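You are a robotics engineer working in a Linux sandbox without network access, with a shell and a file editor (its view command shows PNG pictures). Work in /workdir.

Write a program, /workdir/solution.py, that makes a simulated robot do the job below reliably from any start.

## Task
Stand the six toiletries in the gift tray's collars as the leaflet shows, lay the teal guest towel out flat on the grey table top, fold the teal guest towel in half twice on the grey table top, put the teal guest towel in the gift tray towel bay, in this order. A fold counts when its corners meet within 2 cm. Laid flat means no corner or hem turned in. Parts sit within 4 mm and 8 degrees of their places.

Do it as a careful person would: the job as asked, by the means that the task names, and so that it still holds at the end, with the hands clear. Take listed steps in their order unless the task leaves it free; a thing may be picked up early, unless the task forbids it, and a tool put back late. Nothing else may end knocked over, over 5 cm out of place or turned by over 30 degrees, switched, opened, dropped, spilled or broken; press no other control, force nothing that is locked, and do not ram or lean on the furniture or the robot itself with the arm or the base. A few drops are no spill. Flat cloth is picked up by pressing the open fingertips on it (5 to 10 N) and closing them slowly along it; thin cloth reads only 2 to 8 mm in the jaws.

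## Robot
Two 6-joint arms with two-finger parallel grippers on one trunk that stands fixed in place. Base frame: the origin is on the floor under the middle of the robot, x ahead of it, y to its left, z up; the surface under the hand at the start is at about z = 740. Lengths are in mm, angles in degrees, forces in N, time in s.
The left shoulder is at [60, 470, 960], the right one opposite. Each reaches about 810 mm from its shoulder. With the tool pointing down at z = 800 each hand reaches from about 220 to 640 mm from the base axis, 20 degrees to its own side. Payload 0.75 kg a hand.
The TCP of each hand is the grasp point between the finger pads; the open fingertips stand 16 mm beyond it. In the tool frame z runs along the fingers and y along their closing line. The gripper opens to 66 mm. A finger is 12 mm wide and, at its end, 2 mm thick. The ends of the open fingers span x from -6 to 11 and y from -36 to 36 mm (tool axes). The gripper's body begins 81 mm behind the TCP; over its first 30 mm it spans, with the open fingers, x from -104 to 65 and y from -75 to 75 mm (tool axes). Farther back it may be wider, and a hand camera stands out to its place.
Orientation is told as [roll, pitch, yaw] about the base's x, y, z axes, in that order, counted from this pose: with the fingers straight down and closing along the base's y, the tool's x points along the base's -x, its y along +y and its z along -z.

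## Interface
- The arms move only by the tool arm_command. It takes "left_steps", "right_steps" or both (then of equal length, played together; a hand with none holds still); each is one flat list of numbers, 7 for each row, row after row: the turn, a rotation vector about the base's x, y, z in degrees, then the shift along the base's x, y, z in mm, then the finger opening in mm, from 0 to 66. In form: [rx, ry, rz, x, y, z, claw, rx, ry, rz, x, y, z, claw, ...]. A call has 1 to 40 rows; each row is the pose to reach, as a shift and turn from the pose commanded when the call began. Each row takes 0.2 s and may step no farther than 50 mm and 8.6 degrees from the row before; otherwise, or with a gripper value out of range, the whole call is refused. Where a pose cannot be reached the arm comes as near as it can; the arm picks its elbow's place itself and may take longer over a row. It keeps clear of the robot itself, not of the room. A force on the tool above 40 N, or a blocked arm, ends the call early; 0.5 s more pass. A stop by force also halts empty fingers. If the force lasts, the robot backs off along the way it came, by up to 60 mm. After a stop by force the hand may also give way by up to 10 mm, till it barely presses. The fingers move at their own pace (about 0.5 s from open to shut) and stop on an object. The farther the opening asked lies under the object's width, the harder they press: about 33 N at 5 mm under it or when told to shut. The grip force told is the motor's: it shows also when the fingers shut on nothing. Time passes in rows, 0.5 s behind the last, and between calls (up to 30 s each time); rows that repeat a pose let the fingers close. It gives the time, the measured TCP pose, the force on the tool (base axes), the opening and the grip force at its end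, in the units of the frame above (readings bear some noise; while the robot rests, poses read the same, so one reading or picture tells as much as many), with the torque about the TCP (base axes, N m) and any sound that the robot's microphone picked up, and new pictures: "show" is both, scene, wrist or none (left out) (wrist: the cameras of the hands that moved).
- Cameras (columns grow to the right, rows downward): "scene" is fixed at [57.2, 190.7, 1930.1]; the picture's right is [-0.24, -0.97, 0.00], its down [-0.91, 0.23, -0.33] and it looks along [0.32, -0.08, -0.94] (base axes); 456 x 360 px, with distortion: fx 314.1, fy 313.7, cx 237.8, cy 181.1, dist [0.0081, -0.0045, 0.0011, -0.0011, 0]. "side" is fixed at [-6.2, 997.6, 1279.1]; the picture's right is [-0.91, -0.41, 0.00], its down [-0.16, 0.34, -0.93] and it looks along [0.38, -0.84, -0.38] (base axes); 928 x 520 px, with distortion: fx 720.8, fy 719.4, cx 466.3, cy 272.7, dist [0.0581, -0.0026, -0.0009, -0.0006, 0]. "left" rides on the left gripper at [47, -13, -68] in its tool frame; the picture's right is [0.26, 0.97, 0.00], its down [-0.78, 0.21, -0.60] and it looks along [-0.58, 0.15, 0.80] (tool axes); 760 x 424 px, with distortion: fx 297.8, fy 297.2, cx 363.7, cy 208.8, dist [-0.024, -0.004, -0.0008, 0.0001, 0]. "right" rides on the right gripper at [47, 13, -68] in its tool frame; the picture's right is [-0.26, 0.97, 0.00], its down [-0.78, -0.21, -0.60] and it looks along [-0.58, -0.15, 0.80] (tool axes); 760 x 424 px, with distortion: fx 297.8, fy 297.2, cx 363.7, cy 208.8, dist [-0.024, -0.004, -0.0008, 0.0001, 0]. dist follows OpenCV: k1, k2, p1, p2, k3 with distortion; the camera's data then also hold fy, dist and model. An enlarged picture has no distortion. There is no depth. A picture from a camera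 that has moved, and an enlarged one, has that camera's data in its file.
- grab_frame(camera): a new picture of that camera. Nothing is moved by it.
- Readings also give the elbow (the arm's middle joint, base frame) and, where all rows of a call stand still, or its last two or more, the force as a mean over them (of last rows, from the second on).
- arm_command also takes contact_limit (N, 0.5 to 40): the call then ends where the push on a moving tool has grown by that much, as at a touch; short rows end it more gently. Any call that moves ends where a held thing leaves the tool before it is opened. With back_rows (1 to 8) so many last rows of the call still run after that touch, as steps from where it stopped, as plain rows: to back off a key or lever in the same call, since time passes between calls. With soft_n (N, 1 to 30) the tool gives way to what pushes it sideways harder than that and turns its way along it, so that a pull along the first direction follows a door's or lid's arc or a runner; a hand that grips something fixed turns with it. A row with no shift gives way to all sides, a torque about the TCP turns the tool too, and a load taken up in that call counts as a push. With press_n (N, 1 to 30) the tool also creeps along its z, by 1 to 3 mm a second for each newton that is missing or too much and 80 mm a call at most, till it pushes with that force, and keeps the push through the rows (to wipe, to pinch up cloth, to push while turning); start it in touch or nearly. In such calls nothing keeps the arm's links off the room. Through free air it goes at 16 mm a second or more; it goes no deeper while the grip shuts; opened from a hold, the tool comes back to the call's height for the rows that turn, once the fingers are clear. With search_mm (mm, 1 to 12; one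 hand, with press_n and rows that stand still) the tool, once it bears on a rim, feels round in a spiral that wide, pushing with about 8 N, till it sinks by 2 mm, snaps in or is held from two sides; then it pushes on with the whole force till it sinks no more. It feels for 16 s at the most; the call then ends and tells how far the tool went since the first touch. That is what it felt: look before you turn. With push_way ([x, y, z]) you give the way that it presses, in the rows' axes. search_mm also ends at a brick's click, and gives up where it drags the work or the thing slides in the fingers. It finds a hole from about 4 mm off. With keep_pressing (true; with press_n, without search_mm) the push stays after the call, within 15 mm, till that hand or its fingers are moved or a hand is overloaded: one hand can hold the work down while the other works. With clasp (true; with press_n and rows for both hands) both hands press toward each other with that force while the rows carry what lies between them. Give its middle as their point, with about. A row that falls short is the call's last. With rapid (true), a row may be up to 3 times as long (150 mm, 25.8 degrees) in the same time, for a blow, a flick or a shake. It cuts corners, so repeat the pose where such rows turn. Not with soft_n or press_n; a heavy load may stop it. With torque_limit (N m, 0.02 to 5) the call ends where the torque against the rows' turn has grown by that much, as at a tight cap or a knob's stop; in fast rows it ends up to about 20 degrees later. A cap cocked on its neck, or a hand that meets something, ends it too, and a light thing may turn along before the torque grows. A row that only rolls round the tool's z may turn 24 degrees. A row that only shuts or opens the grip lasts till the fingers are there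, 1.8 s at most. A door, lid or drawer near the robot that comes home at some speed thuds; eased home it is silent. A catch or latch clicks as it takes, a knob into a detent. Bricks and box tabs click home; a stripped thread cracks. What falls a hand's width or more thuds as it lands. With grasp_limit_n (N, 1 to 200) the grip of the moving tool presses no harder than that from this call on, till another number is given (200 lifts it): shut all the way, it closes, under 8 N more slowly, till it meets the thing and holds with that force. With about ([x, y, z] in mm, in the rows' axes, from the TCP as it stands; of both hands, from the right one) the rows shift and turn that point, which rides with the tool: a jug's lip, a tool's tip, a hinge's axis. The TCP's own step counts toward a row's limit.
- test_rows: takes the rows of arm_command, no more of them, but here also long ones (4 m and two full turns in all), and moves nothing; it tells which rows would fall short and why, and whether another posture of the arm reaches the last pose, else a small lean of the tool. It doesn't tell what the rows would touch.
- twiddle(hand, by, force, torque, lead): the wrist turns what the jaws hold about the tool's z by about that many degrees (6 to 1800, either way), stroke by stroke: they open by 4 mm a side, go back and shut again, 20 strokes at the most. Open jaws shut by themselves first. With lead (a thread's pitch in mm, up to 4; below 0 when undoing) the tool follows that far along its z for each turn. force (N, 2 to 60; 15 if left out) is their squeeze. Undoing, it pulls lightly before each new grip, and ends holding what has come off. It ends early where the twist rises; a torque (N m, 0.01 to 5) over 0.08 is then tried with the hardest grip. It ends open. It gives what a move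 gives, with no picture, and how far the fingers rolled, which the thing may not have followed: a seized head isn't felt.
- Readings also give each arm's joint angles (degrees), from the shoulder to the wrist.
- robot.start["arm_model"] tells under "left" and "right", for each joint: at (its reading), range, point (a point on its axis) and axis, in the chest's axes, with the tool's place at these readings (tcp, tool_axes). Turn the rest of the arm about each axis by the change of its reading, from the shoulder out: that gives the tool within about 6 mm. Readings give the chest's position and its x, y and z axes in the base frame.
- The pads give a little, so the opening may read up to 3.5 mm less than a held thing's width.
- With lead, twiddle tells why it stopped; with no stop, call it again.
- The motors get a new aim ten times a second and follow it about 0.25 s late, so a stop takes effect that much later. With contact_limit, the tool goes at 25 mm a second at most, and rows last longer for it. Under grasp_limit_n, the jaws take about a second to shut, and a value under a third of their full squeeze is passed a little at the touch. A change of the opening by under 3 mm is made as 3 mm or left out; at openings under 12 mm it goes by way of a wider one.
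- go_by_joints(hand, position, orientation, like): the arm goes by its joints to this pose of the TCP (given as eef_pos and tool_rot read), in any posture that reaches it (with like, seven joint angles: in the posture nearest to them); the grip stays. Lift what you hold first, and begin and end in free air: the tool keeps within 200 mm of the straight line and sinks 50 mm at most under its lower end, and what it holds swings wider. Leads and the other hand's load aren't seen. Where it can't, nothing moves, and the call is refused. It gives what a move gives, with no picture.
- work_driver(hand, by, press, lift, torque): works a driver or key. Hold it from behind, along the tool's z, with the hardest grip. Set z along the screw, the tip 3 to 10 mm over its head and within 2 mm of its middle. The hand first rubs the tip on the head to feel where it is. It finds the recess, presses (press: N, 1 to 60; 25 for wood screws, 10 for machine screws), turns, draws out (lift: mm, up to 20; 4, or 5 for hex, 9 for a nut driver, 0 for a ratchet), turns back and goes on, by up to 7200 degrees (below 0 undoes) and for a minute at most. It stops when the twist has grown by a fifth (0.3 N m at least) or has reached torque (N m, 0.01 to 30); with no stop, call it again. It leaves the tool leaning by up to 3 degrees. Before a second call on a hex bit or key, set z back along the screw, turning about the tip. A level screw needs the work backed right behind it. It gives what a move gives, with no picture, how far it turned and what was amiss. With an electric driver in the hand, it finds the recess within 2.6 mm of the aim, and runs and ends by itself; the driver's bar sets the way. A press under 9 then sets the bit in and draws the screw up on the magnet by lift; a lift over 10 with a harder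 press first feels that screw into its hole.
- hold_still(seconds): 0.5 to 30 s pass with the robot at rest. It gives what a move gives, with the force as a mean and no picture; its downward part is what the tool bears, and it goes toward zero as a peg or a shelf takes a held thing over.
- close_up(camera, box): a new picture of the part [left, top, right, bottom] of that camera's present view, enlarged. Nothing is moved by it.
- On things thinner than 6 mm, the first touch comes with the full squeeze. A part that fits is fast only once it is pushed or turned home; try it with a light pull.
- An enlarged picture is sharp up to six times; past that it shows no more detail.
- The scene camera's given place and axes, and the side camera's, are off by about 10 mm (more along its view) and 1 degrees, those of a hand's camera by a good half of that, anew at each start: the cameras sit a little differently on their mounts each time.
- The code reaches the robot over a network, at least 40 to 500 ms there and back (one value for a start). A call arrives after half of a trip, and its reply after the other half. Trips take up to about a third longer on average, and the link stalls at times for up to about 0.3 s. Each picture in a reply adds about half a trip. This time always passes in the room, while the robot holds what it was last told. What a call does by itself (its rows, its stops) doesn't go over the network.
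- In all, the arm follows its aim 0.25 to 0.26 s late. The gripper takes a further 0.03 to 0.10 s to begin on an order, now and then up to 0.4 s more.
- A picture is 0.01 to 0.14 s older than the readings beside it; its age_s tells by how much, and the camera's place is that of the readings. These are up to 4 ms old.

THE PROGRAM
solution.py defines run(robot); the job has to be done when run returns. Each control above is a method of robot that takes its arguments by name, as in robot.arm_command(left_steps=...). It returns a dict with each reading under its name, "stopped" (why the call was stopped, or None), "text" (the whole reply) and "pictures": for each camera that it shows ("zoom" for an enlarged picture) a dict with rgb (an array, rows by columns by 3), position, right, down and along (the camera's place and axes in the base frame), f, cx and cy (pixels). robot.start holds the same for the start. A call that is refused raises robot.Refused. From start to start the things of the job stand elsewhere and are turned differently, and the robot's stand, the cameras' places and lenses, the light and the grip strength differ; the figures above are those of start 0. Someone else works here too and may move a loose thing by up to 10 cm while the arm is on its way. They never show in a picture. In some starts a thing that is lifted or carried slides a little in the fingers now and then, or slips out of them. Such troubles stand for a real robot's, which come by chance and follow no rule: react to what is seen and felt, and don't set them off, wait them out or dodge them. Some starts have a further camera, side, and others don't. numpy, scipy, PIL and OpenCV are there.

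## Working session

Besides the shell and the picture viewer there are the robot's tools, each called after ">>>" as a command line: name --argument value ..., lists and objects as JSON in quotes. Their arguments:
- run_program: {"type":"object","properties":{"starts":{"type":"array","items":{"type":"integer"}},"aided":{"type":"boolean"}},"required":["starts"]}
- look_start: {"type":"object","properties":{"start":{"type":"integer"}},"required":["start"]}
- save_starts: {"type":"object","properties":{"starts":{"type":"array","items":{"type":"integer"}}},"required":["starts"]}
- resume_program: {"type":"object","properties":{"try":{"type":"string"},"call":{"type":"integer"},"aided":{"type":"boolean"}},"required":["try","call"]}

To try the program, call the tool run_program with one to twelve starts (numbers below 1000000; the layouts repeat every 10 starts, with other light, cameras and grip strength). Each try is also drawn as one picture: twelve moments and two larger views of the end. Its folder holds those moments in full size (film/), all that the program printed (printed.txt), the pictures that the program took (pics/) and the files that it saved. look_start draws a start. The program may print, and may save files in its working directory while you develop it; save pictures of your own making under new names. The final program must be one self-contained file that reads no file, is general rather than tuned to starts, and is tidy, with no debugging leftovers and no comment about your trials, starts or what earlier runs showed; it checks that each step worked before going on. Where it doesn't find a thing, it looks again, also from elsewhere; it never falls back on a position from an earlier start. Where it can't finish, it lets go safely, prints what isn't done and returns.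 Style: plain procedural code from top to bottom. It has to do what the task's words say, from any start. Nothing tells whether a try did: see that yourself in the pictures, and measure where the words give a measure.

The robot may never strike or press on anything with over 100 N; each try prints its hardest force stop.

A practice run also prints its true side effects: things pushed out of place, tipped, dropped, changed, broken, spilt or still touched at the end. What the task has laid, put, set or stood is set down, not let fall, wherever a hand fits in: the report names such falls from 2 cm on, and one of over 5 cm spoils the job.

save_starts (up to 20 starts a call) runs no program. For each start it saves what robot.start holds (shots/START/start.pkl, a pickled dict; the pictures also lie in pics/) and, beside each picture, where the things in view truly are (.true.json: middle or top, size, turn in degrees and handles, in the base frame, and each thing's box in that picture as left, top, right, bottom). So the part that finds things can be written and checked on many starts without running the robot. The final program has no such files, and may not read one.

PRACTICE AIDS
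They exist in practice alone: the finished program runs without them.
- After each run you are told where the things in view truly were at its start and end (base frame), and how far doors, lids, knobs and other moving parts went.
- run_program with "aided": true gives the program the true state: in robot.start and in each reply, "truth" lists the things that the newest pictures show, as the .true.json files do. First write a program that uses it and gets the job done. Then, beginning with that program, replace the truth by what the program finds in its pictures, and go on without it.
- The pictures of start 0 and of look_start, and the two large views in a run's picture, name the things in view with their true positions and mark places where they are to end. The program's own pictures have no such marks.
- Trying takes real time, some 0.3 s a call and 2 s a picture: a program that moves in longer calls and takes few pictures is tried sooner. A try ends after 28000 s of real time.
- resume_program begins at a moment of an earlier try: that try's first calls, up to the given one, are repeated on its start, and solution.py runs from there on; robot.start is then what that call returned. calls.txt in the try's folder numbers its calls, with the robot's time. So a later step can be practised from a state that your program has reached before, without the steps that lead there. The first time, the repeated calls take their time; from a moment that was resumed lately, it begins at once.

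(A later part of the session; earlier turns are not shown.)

```bash
cd /workdir && ls -la . src exp && wc -l src/*.py && cat src/a_motion.py
```

```text
.:
total 196
drwxr-xr-x  9 agent agent  4096 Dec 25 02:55 .
drwxr-xr-x 22 root  root   4096 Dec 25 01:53 ..
-rw-r--r--  1 agent agent  1955 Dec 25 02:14 cal0.py
-rw-r--r--  1 agent agent  1297 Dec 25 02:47 dev.py
drwxr-xr-x  2 agent agent  4096 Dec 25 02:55 exp
-rw-r--r--  1 agent agent   739 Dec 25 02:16 kin.py
-rw-r--r--  1 agent agent   336 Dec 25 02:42 mk.py
-rw-r--r--  1 agent agent   806 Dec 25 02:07 mont.py
drwxr-xr-x  2 agent agent  4096 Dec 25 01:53 pics
drwxr-xr-x 16 agent agent  4096 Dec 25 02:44 runs
drwxr-xr-x 22 agent agent  4096 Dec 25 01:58 shots
-rw-r--r--  1 agent agent 65098 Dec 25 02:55 solution.py
drwxr-xr-x  2 agent agent  4096 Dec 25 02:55 src
drwxr-xr-x  3 agent agent  4096 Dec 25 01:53 start0
-rw-r--r--  1 agent agent   783 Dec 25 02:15 t1.py
-rw-r--r--  1 agent agent  1136 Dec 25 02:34 t10.py
-rw-r--r--  1 agent agent   944 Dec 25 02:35 t11.py
-rw-r--r--  1 agent agent   915 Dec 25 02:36 t12.py
-rw-r--r--  1 agent agent   505 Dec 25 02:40 t13.py
-rw-r--r--  1 agent agent  1451 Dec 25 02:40 t14.py
-rw-r--r--  1 agent agent   506 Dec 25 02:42 t15.py
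-rw-r--r--  1 agent agent  1021 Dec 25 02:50 t16.py
-rw-r--r--  1 agent agent  2677 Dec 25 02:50 t17.py
-rw-r--r--  1 agent agent   890 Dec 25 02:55 t18.py
-rw-r--r--  1 agent agent  1002 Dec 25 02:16 t2.py
-rw-r--r--  1 agent agent  1676 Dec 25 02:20 t3.py
-rw-r--r--  1 agent agent  1682 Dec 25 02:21 t4.py
-rw-r--r--  1 agent agent  3190 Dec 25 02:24 t5.py
-rw-r--r--  1 agent agent   777 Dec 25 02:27 t6.py
-rw-r--r--  1 agent agent  1614 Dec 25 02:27 t7.py
-rw-r--r--  1 agent agent  1576 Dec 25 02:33 t8.py
-rw-r--r--  1 agent agent  2699 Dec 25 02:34 t9.py
drwxr-xr-x  2 agent agent  4096 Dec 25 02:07 v
-rw-r--r--  1 agent agent  3664 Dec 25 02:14 vis0.py

exp:
total 40
drwxr-xr-x 2 agent agent 4096 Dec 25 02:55 .
drwxr-xr-x 9 agent agent 4096 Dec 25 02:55 ..
-rw-r--r-- 1 agent agent 4327 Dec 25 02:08 base.py
-rw-r--r-- 1 agent agent 3758 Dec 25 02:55 dev_tail.py
-rw-r--r-- 1 agent agent 1510 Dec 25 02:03 e1.py
-rw-r--r-- 1 agent agent 1174 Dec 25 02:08 e2.py
-rw-r--r-- 1 agent agent 1368 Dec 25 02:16 e3.py
-rw-r--r-- 1 agent agent 2029 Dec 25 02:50 e4.py
-rw-r--r-- 1 agent agent  318 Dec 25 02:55 e5.py

src:
total 88
drwxr-xr-x 2 agent agent  4096 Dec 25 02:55 .
drwxr-xr-x 9 agent agent  4096 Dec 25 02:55 ..
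-rw-r--r-- 1 agent agent  8882 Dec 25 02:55 a_motion.py
-rw-r--r-- 1 agent agent 12754 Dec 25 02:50 b_vision.py
-rw-r--r-- 1 agent agent  5831 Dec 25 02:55 c_tray.py
-rw-r--r-- 1 agent agent  9625 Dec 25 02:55 d_things.py
-rw-r--r-- 1 agent agent  4492 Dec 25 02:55 e_room.py
-rw-r--r-- 1 agent agent  5843 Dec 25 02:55 f_survey.py
-rw-r--r-- 1 agent agent 13595 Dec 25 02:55 g_items.py
  244 src/a_motion.py
  268 src/b_vision.py
  116 src/c_tray.py
  179 src/d_things.py
  100 src/e_room.py
  122 src/f_survey.py
  314 src/g_items.py
 1343 total
"""Pack the gift tray: six toiletries into their collars, then the towel spread, folded and laid in.

Lengths are in mm and angles in degrees, in the base frame. A pose is a pair (point, axes).
A hand's pose is that of the point midway between its fingertips.
"""
import cv2
import numpy as np
from scipy.optimize import least_squares

HANDS = ("left", "right")
SIDE = {"left": 1, "right": -1}
TABLE = 740.0
X, Y, Z = np.eye(3)
S = {}  # all that is measured during the job


class GiveUp(Exception):
    """A step that did not work, however it was tried."""


# ---------------------------------------------------------------- geometry

def turn(vector):
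    return cv2.Rodrigues(np.radians(np.asarray(vector, float)))[0]


def turn_of(axes):
    return np.degrees(cv2.Rodrigues(axes)[0].ravel())


def length(v):
    return float(np.linalg.norm(v))


def unit(v):
    return v / (np.linalg.norm(v, axis=-1, keepdims=True) + 1e-9)


def wrap(angle, period=360):
    return (angle + period / 2) % period - period / 2


def bearing(v):
    return float(np.degrees(np.arctan2(v[1], v[0])))


def heading(yaw):
    return turn(Z * yaw)[:, 0]


def at(point, z):
    return np.array([point[0], point[1], z], float)


def chain(a, b):
    """The pose b, given in the frame a, in the frame that a is given in."""
    return a[0] + a[1] @ b[0], a[1] @ b[1]


def inverse(pose):
    return -pose[1].T @ pose[0], pose[1].T


def placed(pose, points):
    return pose[0] + points @ pose[1].T


def nudged(pose, step):
    """The pose turned about its own point by step[:3] and shifted by step[3:]."""
    return pose[0] + step[3:], turn(step[:3]) @ pose[1]


def step_between(a, b):
    return np.r_[turn_of(b[1] @ a[1].T), b[0] - a[0]]


def attitude(yaw, tilt=0.0, roll=0.0):
    """Tool axes of a hand that faces yaw, its fingers leaning forward from straight down by tilt."""
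    return turn(Z * yaw) @ turn(-Y * tilt) @ turn(X * roll) @ np.diag([-1.0, 1.0, -1.0])


# ---------------------------------------------------------------- the arms

TIP = 16.0  # from the TCP to the fingertips
PAD_MIDDLE = 2.0 * X  # the pads lie a little beside the tool's axis
FOREARM_TO_TOOL = np.array([[0.0, 0, 1], [0, 1, 0], [-1, 0, 0]])
JOINT_LOW = np.array([-170, -88, -76, -170, 15, -170])
JOINT_HIGH = np.array([170, 78, 75, 170, 123, 170])
FRICTION_LAG = np.array([0.27, 0.56, 0.49, 0.15, 0.14, 0.32])  # how far a moving joint trails its aim


def set_up_arms(robot):
    S.update(robot=robot, reply=robot.start, arm={}, held={})
    chest = np.array(robot.start["chest position"])
    for hand in HANDS:
        model = robot.start["arm_model"][hand]
        shoulder, elbow, wrist = (np.array(model["point"][i]) for i in (1, 3, 5))
        S["arm"][hand] = dict(
            shoulder=chest + shoulder,
            links=(length(elbow - shoulder), length(wrist - elbow), length(model["tcp"] - wrist) + TIP),
            offsets=np.zeros(6), lag=np.zeros(6), claw=66.0)


def forward(hand, q):
    """The hand's pose at these joint angles."""
    arm = S["arm"][hand]
    upper, fore, tool = arm["links"]
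    waist = turn(Z * q[0])
    forearm = waist @ turn(Y * (q[1] + q[2]))
    axes = forearm @ turn(X * q[3]) @ turn(Y * q[4]) @ turn(X * q[5]) @ FOREARM_TO_TOOL
    elbow = arm["shoulder"] + upper * (waist @ turn(Y * q[1]))[:, 2]
    return elbow + fore * forearm[:, 0] + tool * axes[:, 2], axes


def joints(hand, pose):
    """The joint angles that give the pose, or that come nearest to it."""
    arm = S["arm"][hand]
    upper, fore, tool = arm["links"]
    wrist = pose[0] - tool * pose[1][:, 2] - arm["shoulder"]
    span = length(wrist)
    at_shoulder = np.degrees(np.arccos(np.clip((upper**2 + span**2 - fore**2) / (2 * upper * span), -1, 1)))
    at_elbow = np.degrees(np.arccos(np.clip((upper**2 + fore**2 - span**2) / (2 * upper * fore), -1, 1)))
    q = [bearing(wrist), bearing([wrist[2], length(wrist[:2])]) - at_shoulder, 90 - at_elbow]
    m = (turn(Z * q[0]) @ turn(Y * (q[1] + q[2]))).T @ pose[1] @ FOREARM_TO_TOOL.T
    bend = np.degrees(np.arccos(np.clip(m[0, 0], -1, 1)))
    return np.array(q + [bearing([-m[2, 0], m[1, 0]]), bend, bearing([m[0, 2], m[0, 1]])])


def true_pose(hand, q):
    """Where the hand really is when its joints read q."""
    point, axes = forward(hand, q + S["arm"][hand]["offsets"])
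    return point + axes @ PAD_MIDDLE, axes


def read_joints(hand, pose):
    """What the joints read when the hand really is at the pose."""
    return joints(hand, (pose[0] - pose[1] @ PAD_MIDDLE, pose[1])) - S["arm"][hand]["offsets"]


def slack(hand, pose):
    """How far the joints are from their nearest limit at the pose; negative if it is out of reach."""
    q = read_joints(hand, pose)
    return float(min((q - JOINT_LOW).min(), (JOINT_HIGH - q).min()))


def joints_now(hand):
    roll, pitch, yaw = S["reply"][hand + "_tool_rot"]
    axes = attitude(yaw, -pitch, roll)
    return joints(hand, (np.array(S["reply"][hand + "_eef_pos"]) + TIP * axes[:, 2], axes))


def hand_pose(hand):
    return true_pose(hand, joints_now(hand))


def opening(hand):
    return S["reply"][hand + "_opening"]


def force(hand):
    return np.array(S["reply"][hand + "_ft_force"])


def command(**arguments):
    S["reply"] = S["robot"].arm_command(**arguments)
    return S["reply"]["stopped"]


def tcp_step(hand, q_from, q_to):
    """The turn and shift of a row that takes the joints from one reading to another."""
    (a, a_axes), (b, b_axes) = forward(hand, q_from), forward(hand, q_to)
    return step_between((a - TIP * a_axes[:, 2], a_axes), (b - TIP * b_axes[:, 2], b_axes))


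def joint_track(hand, poses, counts):
    """Joint readings along straight lines through the poses, and each joint's lag on the way."""
    q, lag, start = joints_now(hand), S["arm"][hand]["lag"], hand_pose(hand)
    track = []
    for pose, count in zip(poses, counts):
        step = step_between(start, pose)
        for i in range(1, count + 1):
            q_next = read_joints(hand, nudged(start, step * i / count))
            moving = np.abs(q_next - q) > 0.04
            lag = np.where(moving, np.sign(q_next - q) * FRICTION_LAG, lag)
            q = np.where(moving, q_next, q)
            track.append((q_next, lag))
        start = pose
    return track


def move(paths, pace=32.0, rest=0, **options):
    """Take each hand through its list of poses, all in step, at pace mm a row, leading the aim
    by the joints' friction. Returns why the move was stopped, or None."""
    spans = []
    for hand, poses in paths.items():
        steps = [step_between(a, b) for a, b in zip([hand_pose(hand)] + poses, poses)]
        spans.append([max(length(s[3:]) / pace, length(s[:3]) / min(6.0, 2 + pace / 5)) for s in steps])
    counts = np.maximum(np.ceil(np.max(spans, axis=0)), 1).astype(int)
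    tracks = {hand: joint_track(hand, poses, counts) for hand, poses in paths.items()}
    aims = {hand: joints_now(hand) + S["arm"][hand]["lag"] for hand in paths}
    tracks = {hand: track + track[-1:] * rest for hand, track in tracks.items()}
    for first in range(0, counts.sum() + rest, 40):
        rows, before = {}, {hand: joints_now(hand) for hand in paths}
        for hand, track in tracks.items():
            rows[hand + "_steps"] = [float(v) for q, lag in track[first:first + 40]
                                     for v in (*tcp_step(hand, aims[hand], q + lag), S["arm"][hand]["claw"])]
        stopped = command(**rows, **options)
        for hand, track in tracks.items():
            q, lag = track[first:first + 40][-1]
            aims[hand] = q + lag
            short = np.clip(q + lag - joints_now(hand), -FRICTION_LAG, FRICTION_LAG)
            far = np.abs(joints_now(hand) - before[hand]) > 0.15
            S["arm"][hand]["lag"] = np.zeros(6) if stopped else np.where(far, lag, short)
        if stopped:
            return stopped
    return None


def go(hand, *poses, **options):
    return move({hand: list(poses)}, **options)


def settle(goals, within=1.5, tries=4):
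    """Correct the hands until they rest that near their goals; height counts for less."""
    for _ in range(tries):
        off = {hand: [goal] for hand, goal in goals.items()
               if length((step_between(hand_pose(hand), goal) * [1, 1, 1, 1, 1, 0.4])) > within}
        if not off or move(off, pace=10):
            return


def shifted(hand, shift):
    point, axes = hand_pose(hand)
    return point + shift, axes


def set_claws(openings, rows=2, **options):
    """Take the fingers to these openings, evenly over that many rows."""
    steps = {}
    for hand, width in openings.items():
        widths = [*np.linspace(min(66, max(0, opening(hand))), width, rows)[1:], width]
        steps[hand + "_steps"] = [float(v) for w in widths for v in (0, 0, 0, 0, 0, 0, w)]
        S["arm"][hand]["claw"] = float(width)
    return command(**steps, **options)
```

```bash
cd /workdir && cat src/b_vision.py src/c_tray.py
```

```text
# ---------------------------------------------------------------- pictures

FINGERTIPS = 3.8 * X  # the point between the visible ends of the fingers


def camera_pose(picture):
    u, _, v = np.linalg.svd(np.array([picture["right"], picture["down"], picture["along"]], float).T)
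    return np.array(picture["position"], float), u @ v


def set_up_cameras(robot):
    S["camera"] = {}
    for name in ("scene",) + HANDS:
        picture = robot.start["pictures"][name]
        pose = camera_pose(picture)
        if name in HANDS:
            pose = chain(inverse(forward(name, joints_now(name))), pose)
        S["camera"][name] = dict(given=pose, error=np.zeros(6), lens=lens_of(picture), balance=np.ones(3),
                                 fingers=chain(inverse(pose), (FINGERTIPS, np.eye(3))))


def lens_of(picture):
    return dict(focus=np.array([picture["f"], picture.get("fy", picture["f"])]),
                middle=np.array([picture["cx"], picture["cy"]]),
                dist=np.array(picture.get("dist", np.zeros(5)), float),
                size=np.array(picture["rgb"].shape[1::-1]))


def lens_pose(name, q):
    """Where a camera really is; q is what the joints of a hand's camera read."""
    camera = S["camera"][name]
    if name not in HANDS:
        return nudged(camera["given"], camera["error"])
    axes = turn(camera["error"][:3]) @ camera["given"][1]
    return chain(forward(name, q + S["arm"][name]["offsets"]), (FINGERTIPS - axes @ camera["fingers"][0], axes))


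def view_of(name, picture):
    camera = S["camera"][name]
    q = joints(name, chain(camera_pose(picture), inverse(camera["given"]))) if name in HANDS else None
    rgb = cv2.GaussianBlur(picture["rgb"].astype(np.float32), (0, 0), 0.7)
    return dict(lens_of(picture), name=name, q=q, pose=lens_pose(name, q), raw=rgb,
                rgb=rgb * camera["balance"].astype(np.float32), opening=opening(name) if name in HANDS else None)


def look(name, points=None):
    """A new picture; with points, one that is enlarged as far as it can be to show them all."""
    if points is not None:
        lens = S["camera"][name]["lens"]
        pixels = project(dict(lens, pose=lens_pose(name, joints_now(name) if name in HANDS else None)), points)
        low, high = pixels.min(0), pixels.max(0)
        half = lens["size"] / 2 * max(((high - low) / lens["size"]).max(), 1 / 6)
        if (half < 0.45 * lens["size"]).all():
            middle = np.clip((low + high) / 2, half, lens["size"] - half)
            box = [int(round(v)) for v in (*(middle - half), *(middle + half))]
            return view_of(name, S["robot"].close_up(camera=name, box=box)["pictures"]["zoom"])
    return view_of(name, S["robot"].grab_frame(camera=name)["pictures"][name])


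def learn_balance(view):
    """Take the grey of the table for the camera's white."""
    pixels = view["raw"][::3, ::3].reshape(-1, 3)
    bright = pixels.max(1)
    grey = pixels[(bright > 70) & (bright < 245) & (np.ptp(pixels, axis=1) < 0.22 * bright)]
    if len(grey) > 500:
        S["camera"][view["name"]]["balance"] = np.median(grey.mean(1, keepdims=True) / grey, axis=0)
    view["rgb"] = view["raw"] * S["camera"][view["name"]]["balance"].astype(np.float32)


def project(view, points):
    local = (np.asarray(points, float) - view["pose"][0]) @ view["pose"][1]
    flat = local[..., :2] / np.maximum(local[..., 2:], 1.0)
    x, y = flat[..., 0], flat[..., 1]
    k1, k2, p1, p2, k3 = view["dist"]
    r2 = np.minimum(x * x + y * y, 3.0)
    gain = 1 + r2 * (k1 + r2 * (k2 + r2 * k3))
    bent = np.stack([x * gain + 2 * p1 * x * y + p2 * (r2 + 2 * x * x),
                     y * gain + 2 * p2 * x * y + p1 * (r2 + 2 * y * y)], axis=-1)
    return view["middle"] + view["focus"] * bent


def on_level(view, pixels, z):
    """The points at height z that these pixels show."""
    (fx, fy), (cx, cy) = view["focus"], view["middle"]
    flat = cv2.undistortPoints(np.array(pixels, float).reshape(-1, 1, 2).copy(),
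                               np.array([[fx, 0, cx], [0, fy, cy], [0, 0, 1]]), view["dist"])[:, 0]
    rays = np.c_[flat, np.ones(len(flat))] @ view["pose"][1].T
    points = view["pose"][0] + rays * (z - view["pose"][0][2]) / np.minimum(rays[:, 2:], -0.05)
    return points.reshape(np.shape(pixels)[:-1] + (3,))


def scale_at(view, points):
    """Pixels to the mm at these points."""
    return view["focus"][0] / np.maximum(20.0, (points - view["pose"][0]) @ view["pose"][1][:, 2])


def sample(image, pixels):
    """The image's values at rows of pixels; NaN outside it."""
    return cv2.remap(image, pixels.astype(np.float32), None, cv2.INTER_LINEAR,
                     borderMode=cv2.BORDER_CONSTANT, borderValue=(np.nan,) * 3)


def tint(rgb, hue, narrow=1.5):
    """How strongly each pixel shows the hue: 0 for grey and for other hues, 0.5 for a full colour."""
    r, g, b = rgb[..., 0], rgb[..., 1], rgb[..., 2]
    total = r + g + b + 40
    u, v = (r - (g + b) / 2) / total, 0.866 * (g - b) / total
    cos, sin = np.cos(np.radians(hue)), np.sin(np.radians(hue))
    return np.maximum(u * cos + v * sin - narrow * np.abs(v * cos - u * sin), 0).astype(np.float32)


def brightness(rgb):
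    return np.log(rgb.mean(-1) + 15).astype(np.float32)


def hull_mask(view, points):
    mask = np.zeros(view["size"][::-1], np.uint8)
    pixels = np.clip(project(view, points), -5000, 5000)
    cv2.fillConvexPoly(mask, cv2.convexHull(np.round(pixels * 8).astype(np.int32)), 1, shift=3)
    return mask.astype(bool)


def from_above(view, image, low, high, z, cell):
    """The image laid out over the level z from corner low to corner high; rows go along x, columns along y."""
    xs, ys = np.meshgrid(np.arange(low[0], high[0], cell), np.arange(low[1], high[1], cell), indexing="ij")
    return sample(image, project(view, np.dstack([xs, ys, np.full(xs.shape, z)])))


def grown(mask, pixels):
    size = 2 * int(round(pixels)) + 1
    return cv2.dilate(mask.astype(np.uint8), cv2.getStructuringElement(cv2.MORPH_ELLIPSE, (size, size))) > 0


# ---------------------------------------------------------------- fitting a known shape to its edges

def find_edges(view, pose, edges, reach):
    """Look across each edge, up to reach mm either way, for the steepest drop of its image.
    edges is a list of (image, least drop, points, directions along, directions outward)."""
    found = []
    zoom = max(1.0, 0.5 * view["focus"][0] / S["camera"][view["name"]]["lens"]["focus"][0])
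    for image, least, points, along, outward in edges:
        if len(points) == 0:
            continue
        world = placed(pose, points)
        pixels = project(view, world)
        tangent = unit(project(view, placed(pose, points + along)) - pixels)
        normal = tangent[:, ::-1] * [1, -1]
        normal *= np.sign(np.sum((project(view, placed(pose, points + outward)) - pixels) * normal, 1))[:, None]
        scale = scale_at(view, world)
        half = max(2.0 * zoom, reach * np.median(scale))
        offsets = np.arange(-half - 2 * zoom, half + 2.01 * zoom, 0.5 * zoom)
        profile = sample(image, pixels[:, None] + normal[:, None] * offsets[:, None])
        drop = np.nan_to_num(profile[:, :-4] - profile[:, 4:])
        offsets = offsets[2:-2]
        best = (drop * (1 - 0.4 * (offsets / half)**2)).argmax(1)
        rows, inner = np.arange(len(best)), np.clip(best, 2, len(offsets) - 3)
        weights = np.maximum(drop[rows[:, None], inner[:, None] + np.arange(-2, 3)], 0)**2 + 1e-9
        offset = offsets[inner] + 0.5 * zoom * (weights @ np.arange(-2, 3)) / weights.sum(1)
        good = (drop[rows, best] > least) & (best == inner)
        seen = ~np.isnan(profile[:, len(offsets) // 2 + 2])
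        found.append((points[good], (pixels + normal * offset[:, None])[good], (normal / scale[:, None])[good],
                      seen[seen]))
    return [np.concatenate(part) for part in zip(*found)]


def fit_edges(view, guess, outline, reaches, spread):
    """Fit a shape's pose to the picture. outline(pose) gives its edges, spread how far the guess
    may be off (three turns, three shifts). Returns the pose, the share of the visible outline that
    agrees with it, and how firmly the picture fixes each of the six."""
    step, share, firmness = np.zeros(6), 0.0, np.zeros((6, 6))
    for reach in reaches:
        pose = nudged(guess, step)
        points, targets, normals, seen = find_edges(view, pose, outline(pose), reach)
        if len(points) < 10:
            return pose, 0.0, np.zeros((6, 6))
        noise = max(0.4, reach / 3)

        def misfit(s):
            return np.sum((project(view, placed(nudged(guess, s), points)) - targets) * normals, 1) / noise

        for _ in range(6):
            errors = misfit(step)
            slopes = np.stack([(misfit(step + 0.01 * e) - errors) / 0.01 for e in np.eye(6)], 1)
            weights = 1 / (1 + errors**2)**2
            firmness = slopes.T @ (slopes * weights[:, None])
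            prior = np.diag(1 / np.square(spread))
            step = step - np.linalg.solve(firmness + prior, slopes.T @ (weights * errors) + prior @ step)
        share = np.sum(np.abs(misfit(step)) * noise < 0.8) / max(len(seen), 30)
    return nudged(guess, step), share, firmness


def line_edges(a, b, outward, spacing=6.0):
    a, b = np.array(a, float), np.array(b, float)
    count = max(2, int(length(b - a) / spacing))
    points = a + (b - a) * ((np.arange(count) + 0.5) / count)[:, None]
    return points, np.tile(unit(b - a), (count, 1)), np.tile(outward, (count, 1)).astype(float)


def joined(edge_lists):
    return [np.concatenate(part) for part in zip(*edge_lists)]


def ring(radius, z, count=48):
    angles = np.arange(count) * 2 * np.pi / count
    return np.c_[radius * np.cos(angles), radius * np.sin(angles), np.full(count, z)]


def block(xs, ys, zs):
    return np.array([[x, y, z] for x in xs for y in ys for z in zs], float)


def silhouette(view, pose, corners, spacing=2.0):
    """Edges around a convex shape, as the camera sees it."""
    order = cv2.convexHull(project(view, placed(pose, corners)).astype(np.float32), returnPoints=False)[:, 0]
    loop = corners[np.r_[order, order[0]]]
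    way = np.r_[0, np.cumsum(np.linalg.norm(np.diff(loop, axis=0), axis=1))]
    marks = np.arange(spacing / 2, way[-1], spacing)
    index = np.searchsorted(way, marks) - 1
    along = unit(loop[index + 1] - loop[index])
    points = loop[index] + along * (marks - way[index])[:, None]
    return points, along, unit(points - corners.mean(0))


# ---------------------------------------------------------------- the fingers

FINGER_END = np.array([[11.3, 7, -25], [5.1, 0.5, 0], [5.1, 0, 0], [-5.1, 0, 0], [-9.6, 0, -25]])


def finger_edges(width):
    lines = []
    for side in (-1, 1):
        corners = (FINGER_END + Y * width / 2) * [1, side, 1]
        inside = np.array([0, side * (width / 2 + 3), -14])
        for a, b in ((0, 1), (2, 3), (3, 4)):
            lines.append(line_edges(corners[a], corners[b], unit((corners[a] + corners[b]) / 2 - inside), 1.0))
    return joined(lines)


def find_fingers(hand, views):
    """Where the open fingertips are, seen from the hand's camera, and how well the pictures bear it out."""
    light = np.max([brightness(v["rgb"]) - np.percentile(brightness(v["rgb"]), 75) for v in views], axis=0)
    view = dict(views[0], pose=(np.zeros(3), np.eye(3)))
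    guess = inverse(S["camera"][hand]["given"])
    points, _, outward = edges = finger_edges(opening(hand))
    steps = np.arange(-18, 19, 1.5)
    shifts = block(steps, steps, steps[::2])[:, None]
    soft = cv2.GaussianBlur(np.clip(light, -1.2, -0.3), (0, 0), 2)
    contrast = sum(sign * sample(soft, project(view, placed(guess, shifts + (points + sign * 2.5 * outward)[::4])))
                   for sign in (-1, 1))
    guess = placed(guess, shifts[np.nan_to_num(contrast).sum(1).argmax(), 0]), guess[1]
    dark = -np.minimum(light, -0.2).astype(np.float32)
    pose, share, _ = fit_edges(view, guess, lambda _: [(dark, 0.15, *edges)], (4, 2, 1, 1), [0.2] * 3 + [10] * 3)
    return pose, share


def behind_fingers(view):
    """The pixels of a view that the camera's own fingers hide."""
    mask = np.zeros(view["size"][::-1], bool)
    if view["name"] in HANDS:
        end = np.r_[FINGER_END[1:4], FINGER_END[[1, 3]] + 2.8 * (FINGER_END[[0, 4]] - FINGER_END[[1, 3]])]
        end = np.r_[end, end[3:] * [1, 0, 1]] + Y * view["opening"] / 2
        for side in (-1, 1):
            corners = (end * [1, side, 1])[:, None] + block((-1, 1), (-0.7, 1.5) if side > 0 else (-1.5, 0.7), (1,))
            mask |= hull_mask(view, placed(chain(view["pose"], S["camera"][view["name"]]["fingers"]),
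                                           corners.reshape(-1, 3)))
    return mask


# ---------------------------------------------------------------- the tray

WOOD = 35
TRAY_HALF, TRAY_WALL, TRAY_RIM, TRAY_FLOOR, DIVIDER = 140.0, 6.0, 30.0, 6.0, 66.5
COLLAR_ROW, COLLAR_RIM, COLLAR_WALL = 101.5, 24.5, 3.5
COLLARS = {  # the place along the row, and the half sizes inside
    "shower gel": (112, 15.5), "bath foam": (72, 15.5), "soap": (19, 13.5, 27.5),
    "body butter": (-41, 22.5), "lip balm": (-83.5, 10.5), "bath oil": (-115.5, 12.5)}


def tray_points(margin=0.0):
    half = TRAY_HALF + margin
    return placed(S["tray"], block((-half, half), (-half, half), (0, TRAY_RIM)))


def frame_edges(middle, half_x, half_y, z, sign, spacing):
    """The four sides of a level rectangle, facing outward (sign 1) or inward (sign -1)."""
    corners = middle + np.array([[half_x, half_y, z], [-half_x, half_y, z],
                                 [-half_x, -half_y, z], [half_x, -half_y, z]])
    return joined([line_edges(a, b, sign * np.cross(unit(b - a), Z), spacing)
                   for a, b in zip(corners, np.roll(corners, -1, axis=0))])


def collar_edges(name):
    """Both borders of a collar's bright top."""
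    place, *half = COLLARS[name]
    middle, edges = np.array([COLLAR_ROW, place, 0]), []
    for sign, wider in ((-1, 0), (1, COLLAR_WALL)):
        if len(half) == 2:
            edges.append(frame_edges(middle, half[0] + wider, half[1] + wider, COLLAR_RIM, sign, 3))
        else:
            outward = ring(1, 0, int(2 * half[0]))
            edges.append((middle + ring(half[0] + wider, COLLAR_RIM, int(2 * half[0])), np.cross(outward, Z), sign * outward))
    return joined(edges)


def wall_edges():
    """The inner borders of the walls' bright tops."""
    inside, half_wall = TRAY_HALF - TRAY_WALL, TRAY_WALL / 2
    return joined([frame_edges(X * (a + b) / 2, (b - a) / 2, inside, TRAY_RIM, -1, 5)
                   for a, b in ((-inside, DIVIDER - half_wall), (DIVIDER + half_wall, inside))])


def fit_tray(view, guess, doubt, hidden=False):
    """The tray's pose as this view has it, from a guess that may be off by doubt mm."""
    blind = np.where(behind_fingers(view) | hidden, np.nan, 0).astype(np.float32)
    wood, light = tint(view["rgb"], WOOD, 0.8) + blind, brightness(view["rgb"]) + blind
    box = block((-TRAY_HALF, TRAY_HALF), (-TRAY_HALF, TRAY_HALF), (0, TRAY_RIM))
    tops = joined([wall_edges()] + [collar_edges(name) for name in COLLARS])
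    wooden = np.minimum(wood, 0.06)
    reaches = [r for r in (60, 45, 30, 20, 12, 8, 5, 3) if r <= max(doubt, 3)]
    pose, _, _ = fit_edges(view, guess, lambda pose: [(wooden, 0.02, *silhouette(view, pose, box, 4))],
                           reaches, [doubt / 40] * 3 + [doubt / 2, doubt / 2, doubt / 8])
    return fit_edges(view, pose, lambda pose: [(np.minimum(wood, 0.12), 0.025, *silhouette(view, pose, box, 4)),
                                               (light, 0.06, *tops)], (3, 3, 2, 1.5, 1), [0.5] * 3 + [5] * 3)


def search_tray(view):
    """The pose of the wooden square in the view, but for which side has the collars; None if there is none."""
    low, high, cell = np.array([0, -1000]), np.array([950, 800]), 5.0
    wood = np.nan_to_num(from_above(view, tint(view["rgb"], WOOD), low, high, TABLE + 15, cell)) > 0.04
    offsets = block(np.arange(-250, 251, cell), np.arange(-250, 251, cell), (0,))
    best = (0.3, None)
    for yaw in range(-45, 45, 3):
        out = np.abs(offsets @ turn(Z * yaw)).max(1).reshape(101, 101)
        inner, border = out < TRAY_HALF, (out > TRAY_HALF + 10) & (out < TRAY_HALF + 35)
        score = cv2.filter2D(wood.astype(np.float32), -1, inner / inner.sum() - border / border.sum(),
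                             borderType=cv2.BORDER_CONSTANT)
        if score.max() > best[0]:
            spot = low + cell * np.array(np.unravel_index(score.argmax(), score.shape))
            best = (score.max(), (at(spot, TABLE), turn(Z * yaw)))
    return best[1]


def level_pose(values):
    return at(values, TABLE), turn(Z * values[2])


def as_taken(view, pose):
    """Where a view that was taken before the latest calibration has a true pose."""
    return chain(view["pose"], chain(inverse(lens_pose(view["name"], view["q"])), pose))


def calibrate(sightings):
    """Find the joints' offsets, the cameras' errors and the tray's pose that explain all sightings
    of the tray at once. A sighting is (view, the tray's pose in it, the firmness of that pose)."""
    spread = np.r_[([0.8] * 3 + [2.5] * 3) * 2, [0.6] * 6, [1.0] * 3 + [12] * 3]
    weights = []
    for view, pose, firmness in sightings:
        play = np.diag(np.square([0.15] * 3 + [0.8] * 3))
        if view["name"] == "scene":
            ray = np.r_[0, 0, 0, unit(pose[0] - view["pose"][0])]
            play += np.diag([1.0, 1, 0, 0, 0, 0]) + 100 * np.outer(ray, ray)
        weights.append(np.linalg.cholesky(np.linalg.inv(np.linalg.inv(firmness + 1e-6 * np.eye(6)) + play)).T)

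    def adopt(values):
        for i, hand in enumerate(HANDS):
            S["arm"][hand]["offsets"] = values[6 * i:6 + 6 * i]
            S["camera"][hand]["error"] = values[12 + 3 * i:15 + 3 * i]
        S["camera"]["scene"]["error"] = values[18:24]
        S["tray"] = level_pose(values[24:])

    def misfit(values):
        adopt(values)
        errors = [weight @ step_between(pose, as_taken(view, S["tray"]))
                  for (view, pose, _), weight in zip(sightings, weights)]
        return np.concatenate(errors + [values[:24] / spread])

    start = np.r_[np.zeros(24), S["tray"][0][:2], bearing(S["tray"][1][:, 0])]
    for loss in ("soft_l1", "cauchy"):
        result = least_squares(misfit, start, loss=loss, f_scale=2.0, x_scale=np.r_[spread, 10, 10, 1], max_nfev=15)
        start = result.x
    adopt(result.x)
    return np.abs(result.fun[:6 * len(sightings)]).reshape(-1, 6).max(1)
```

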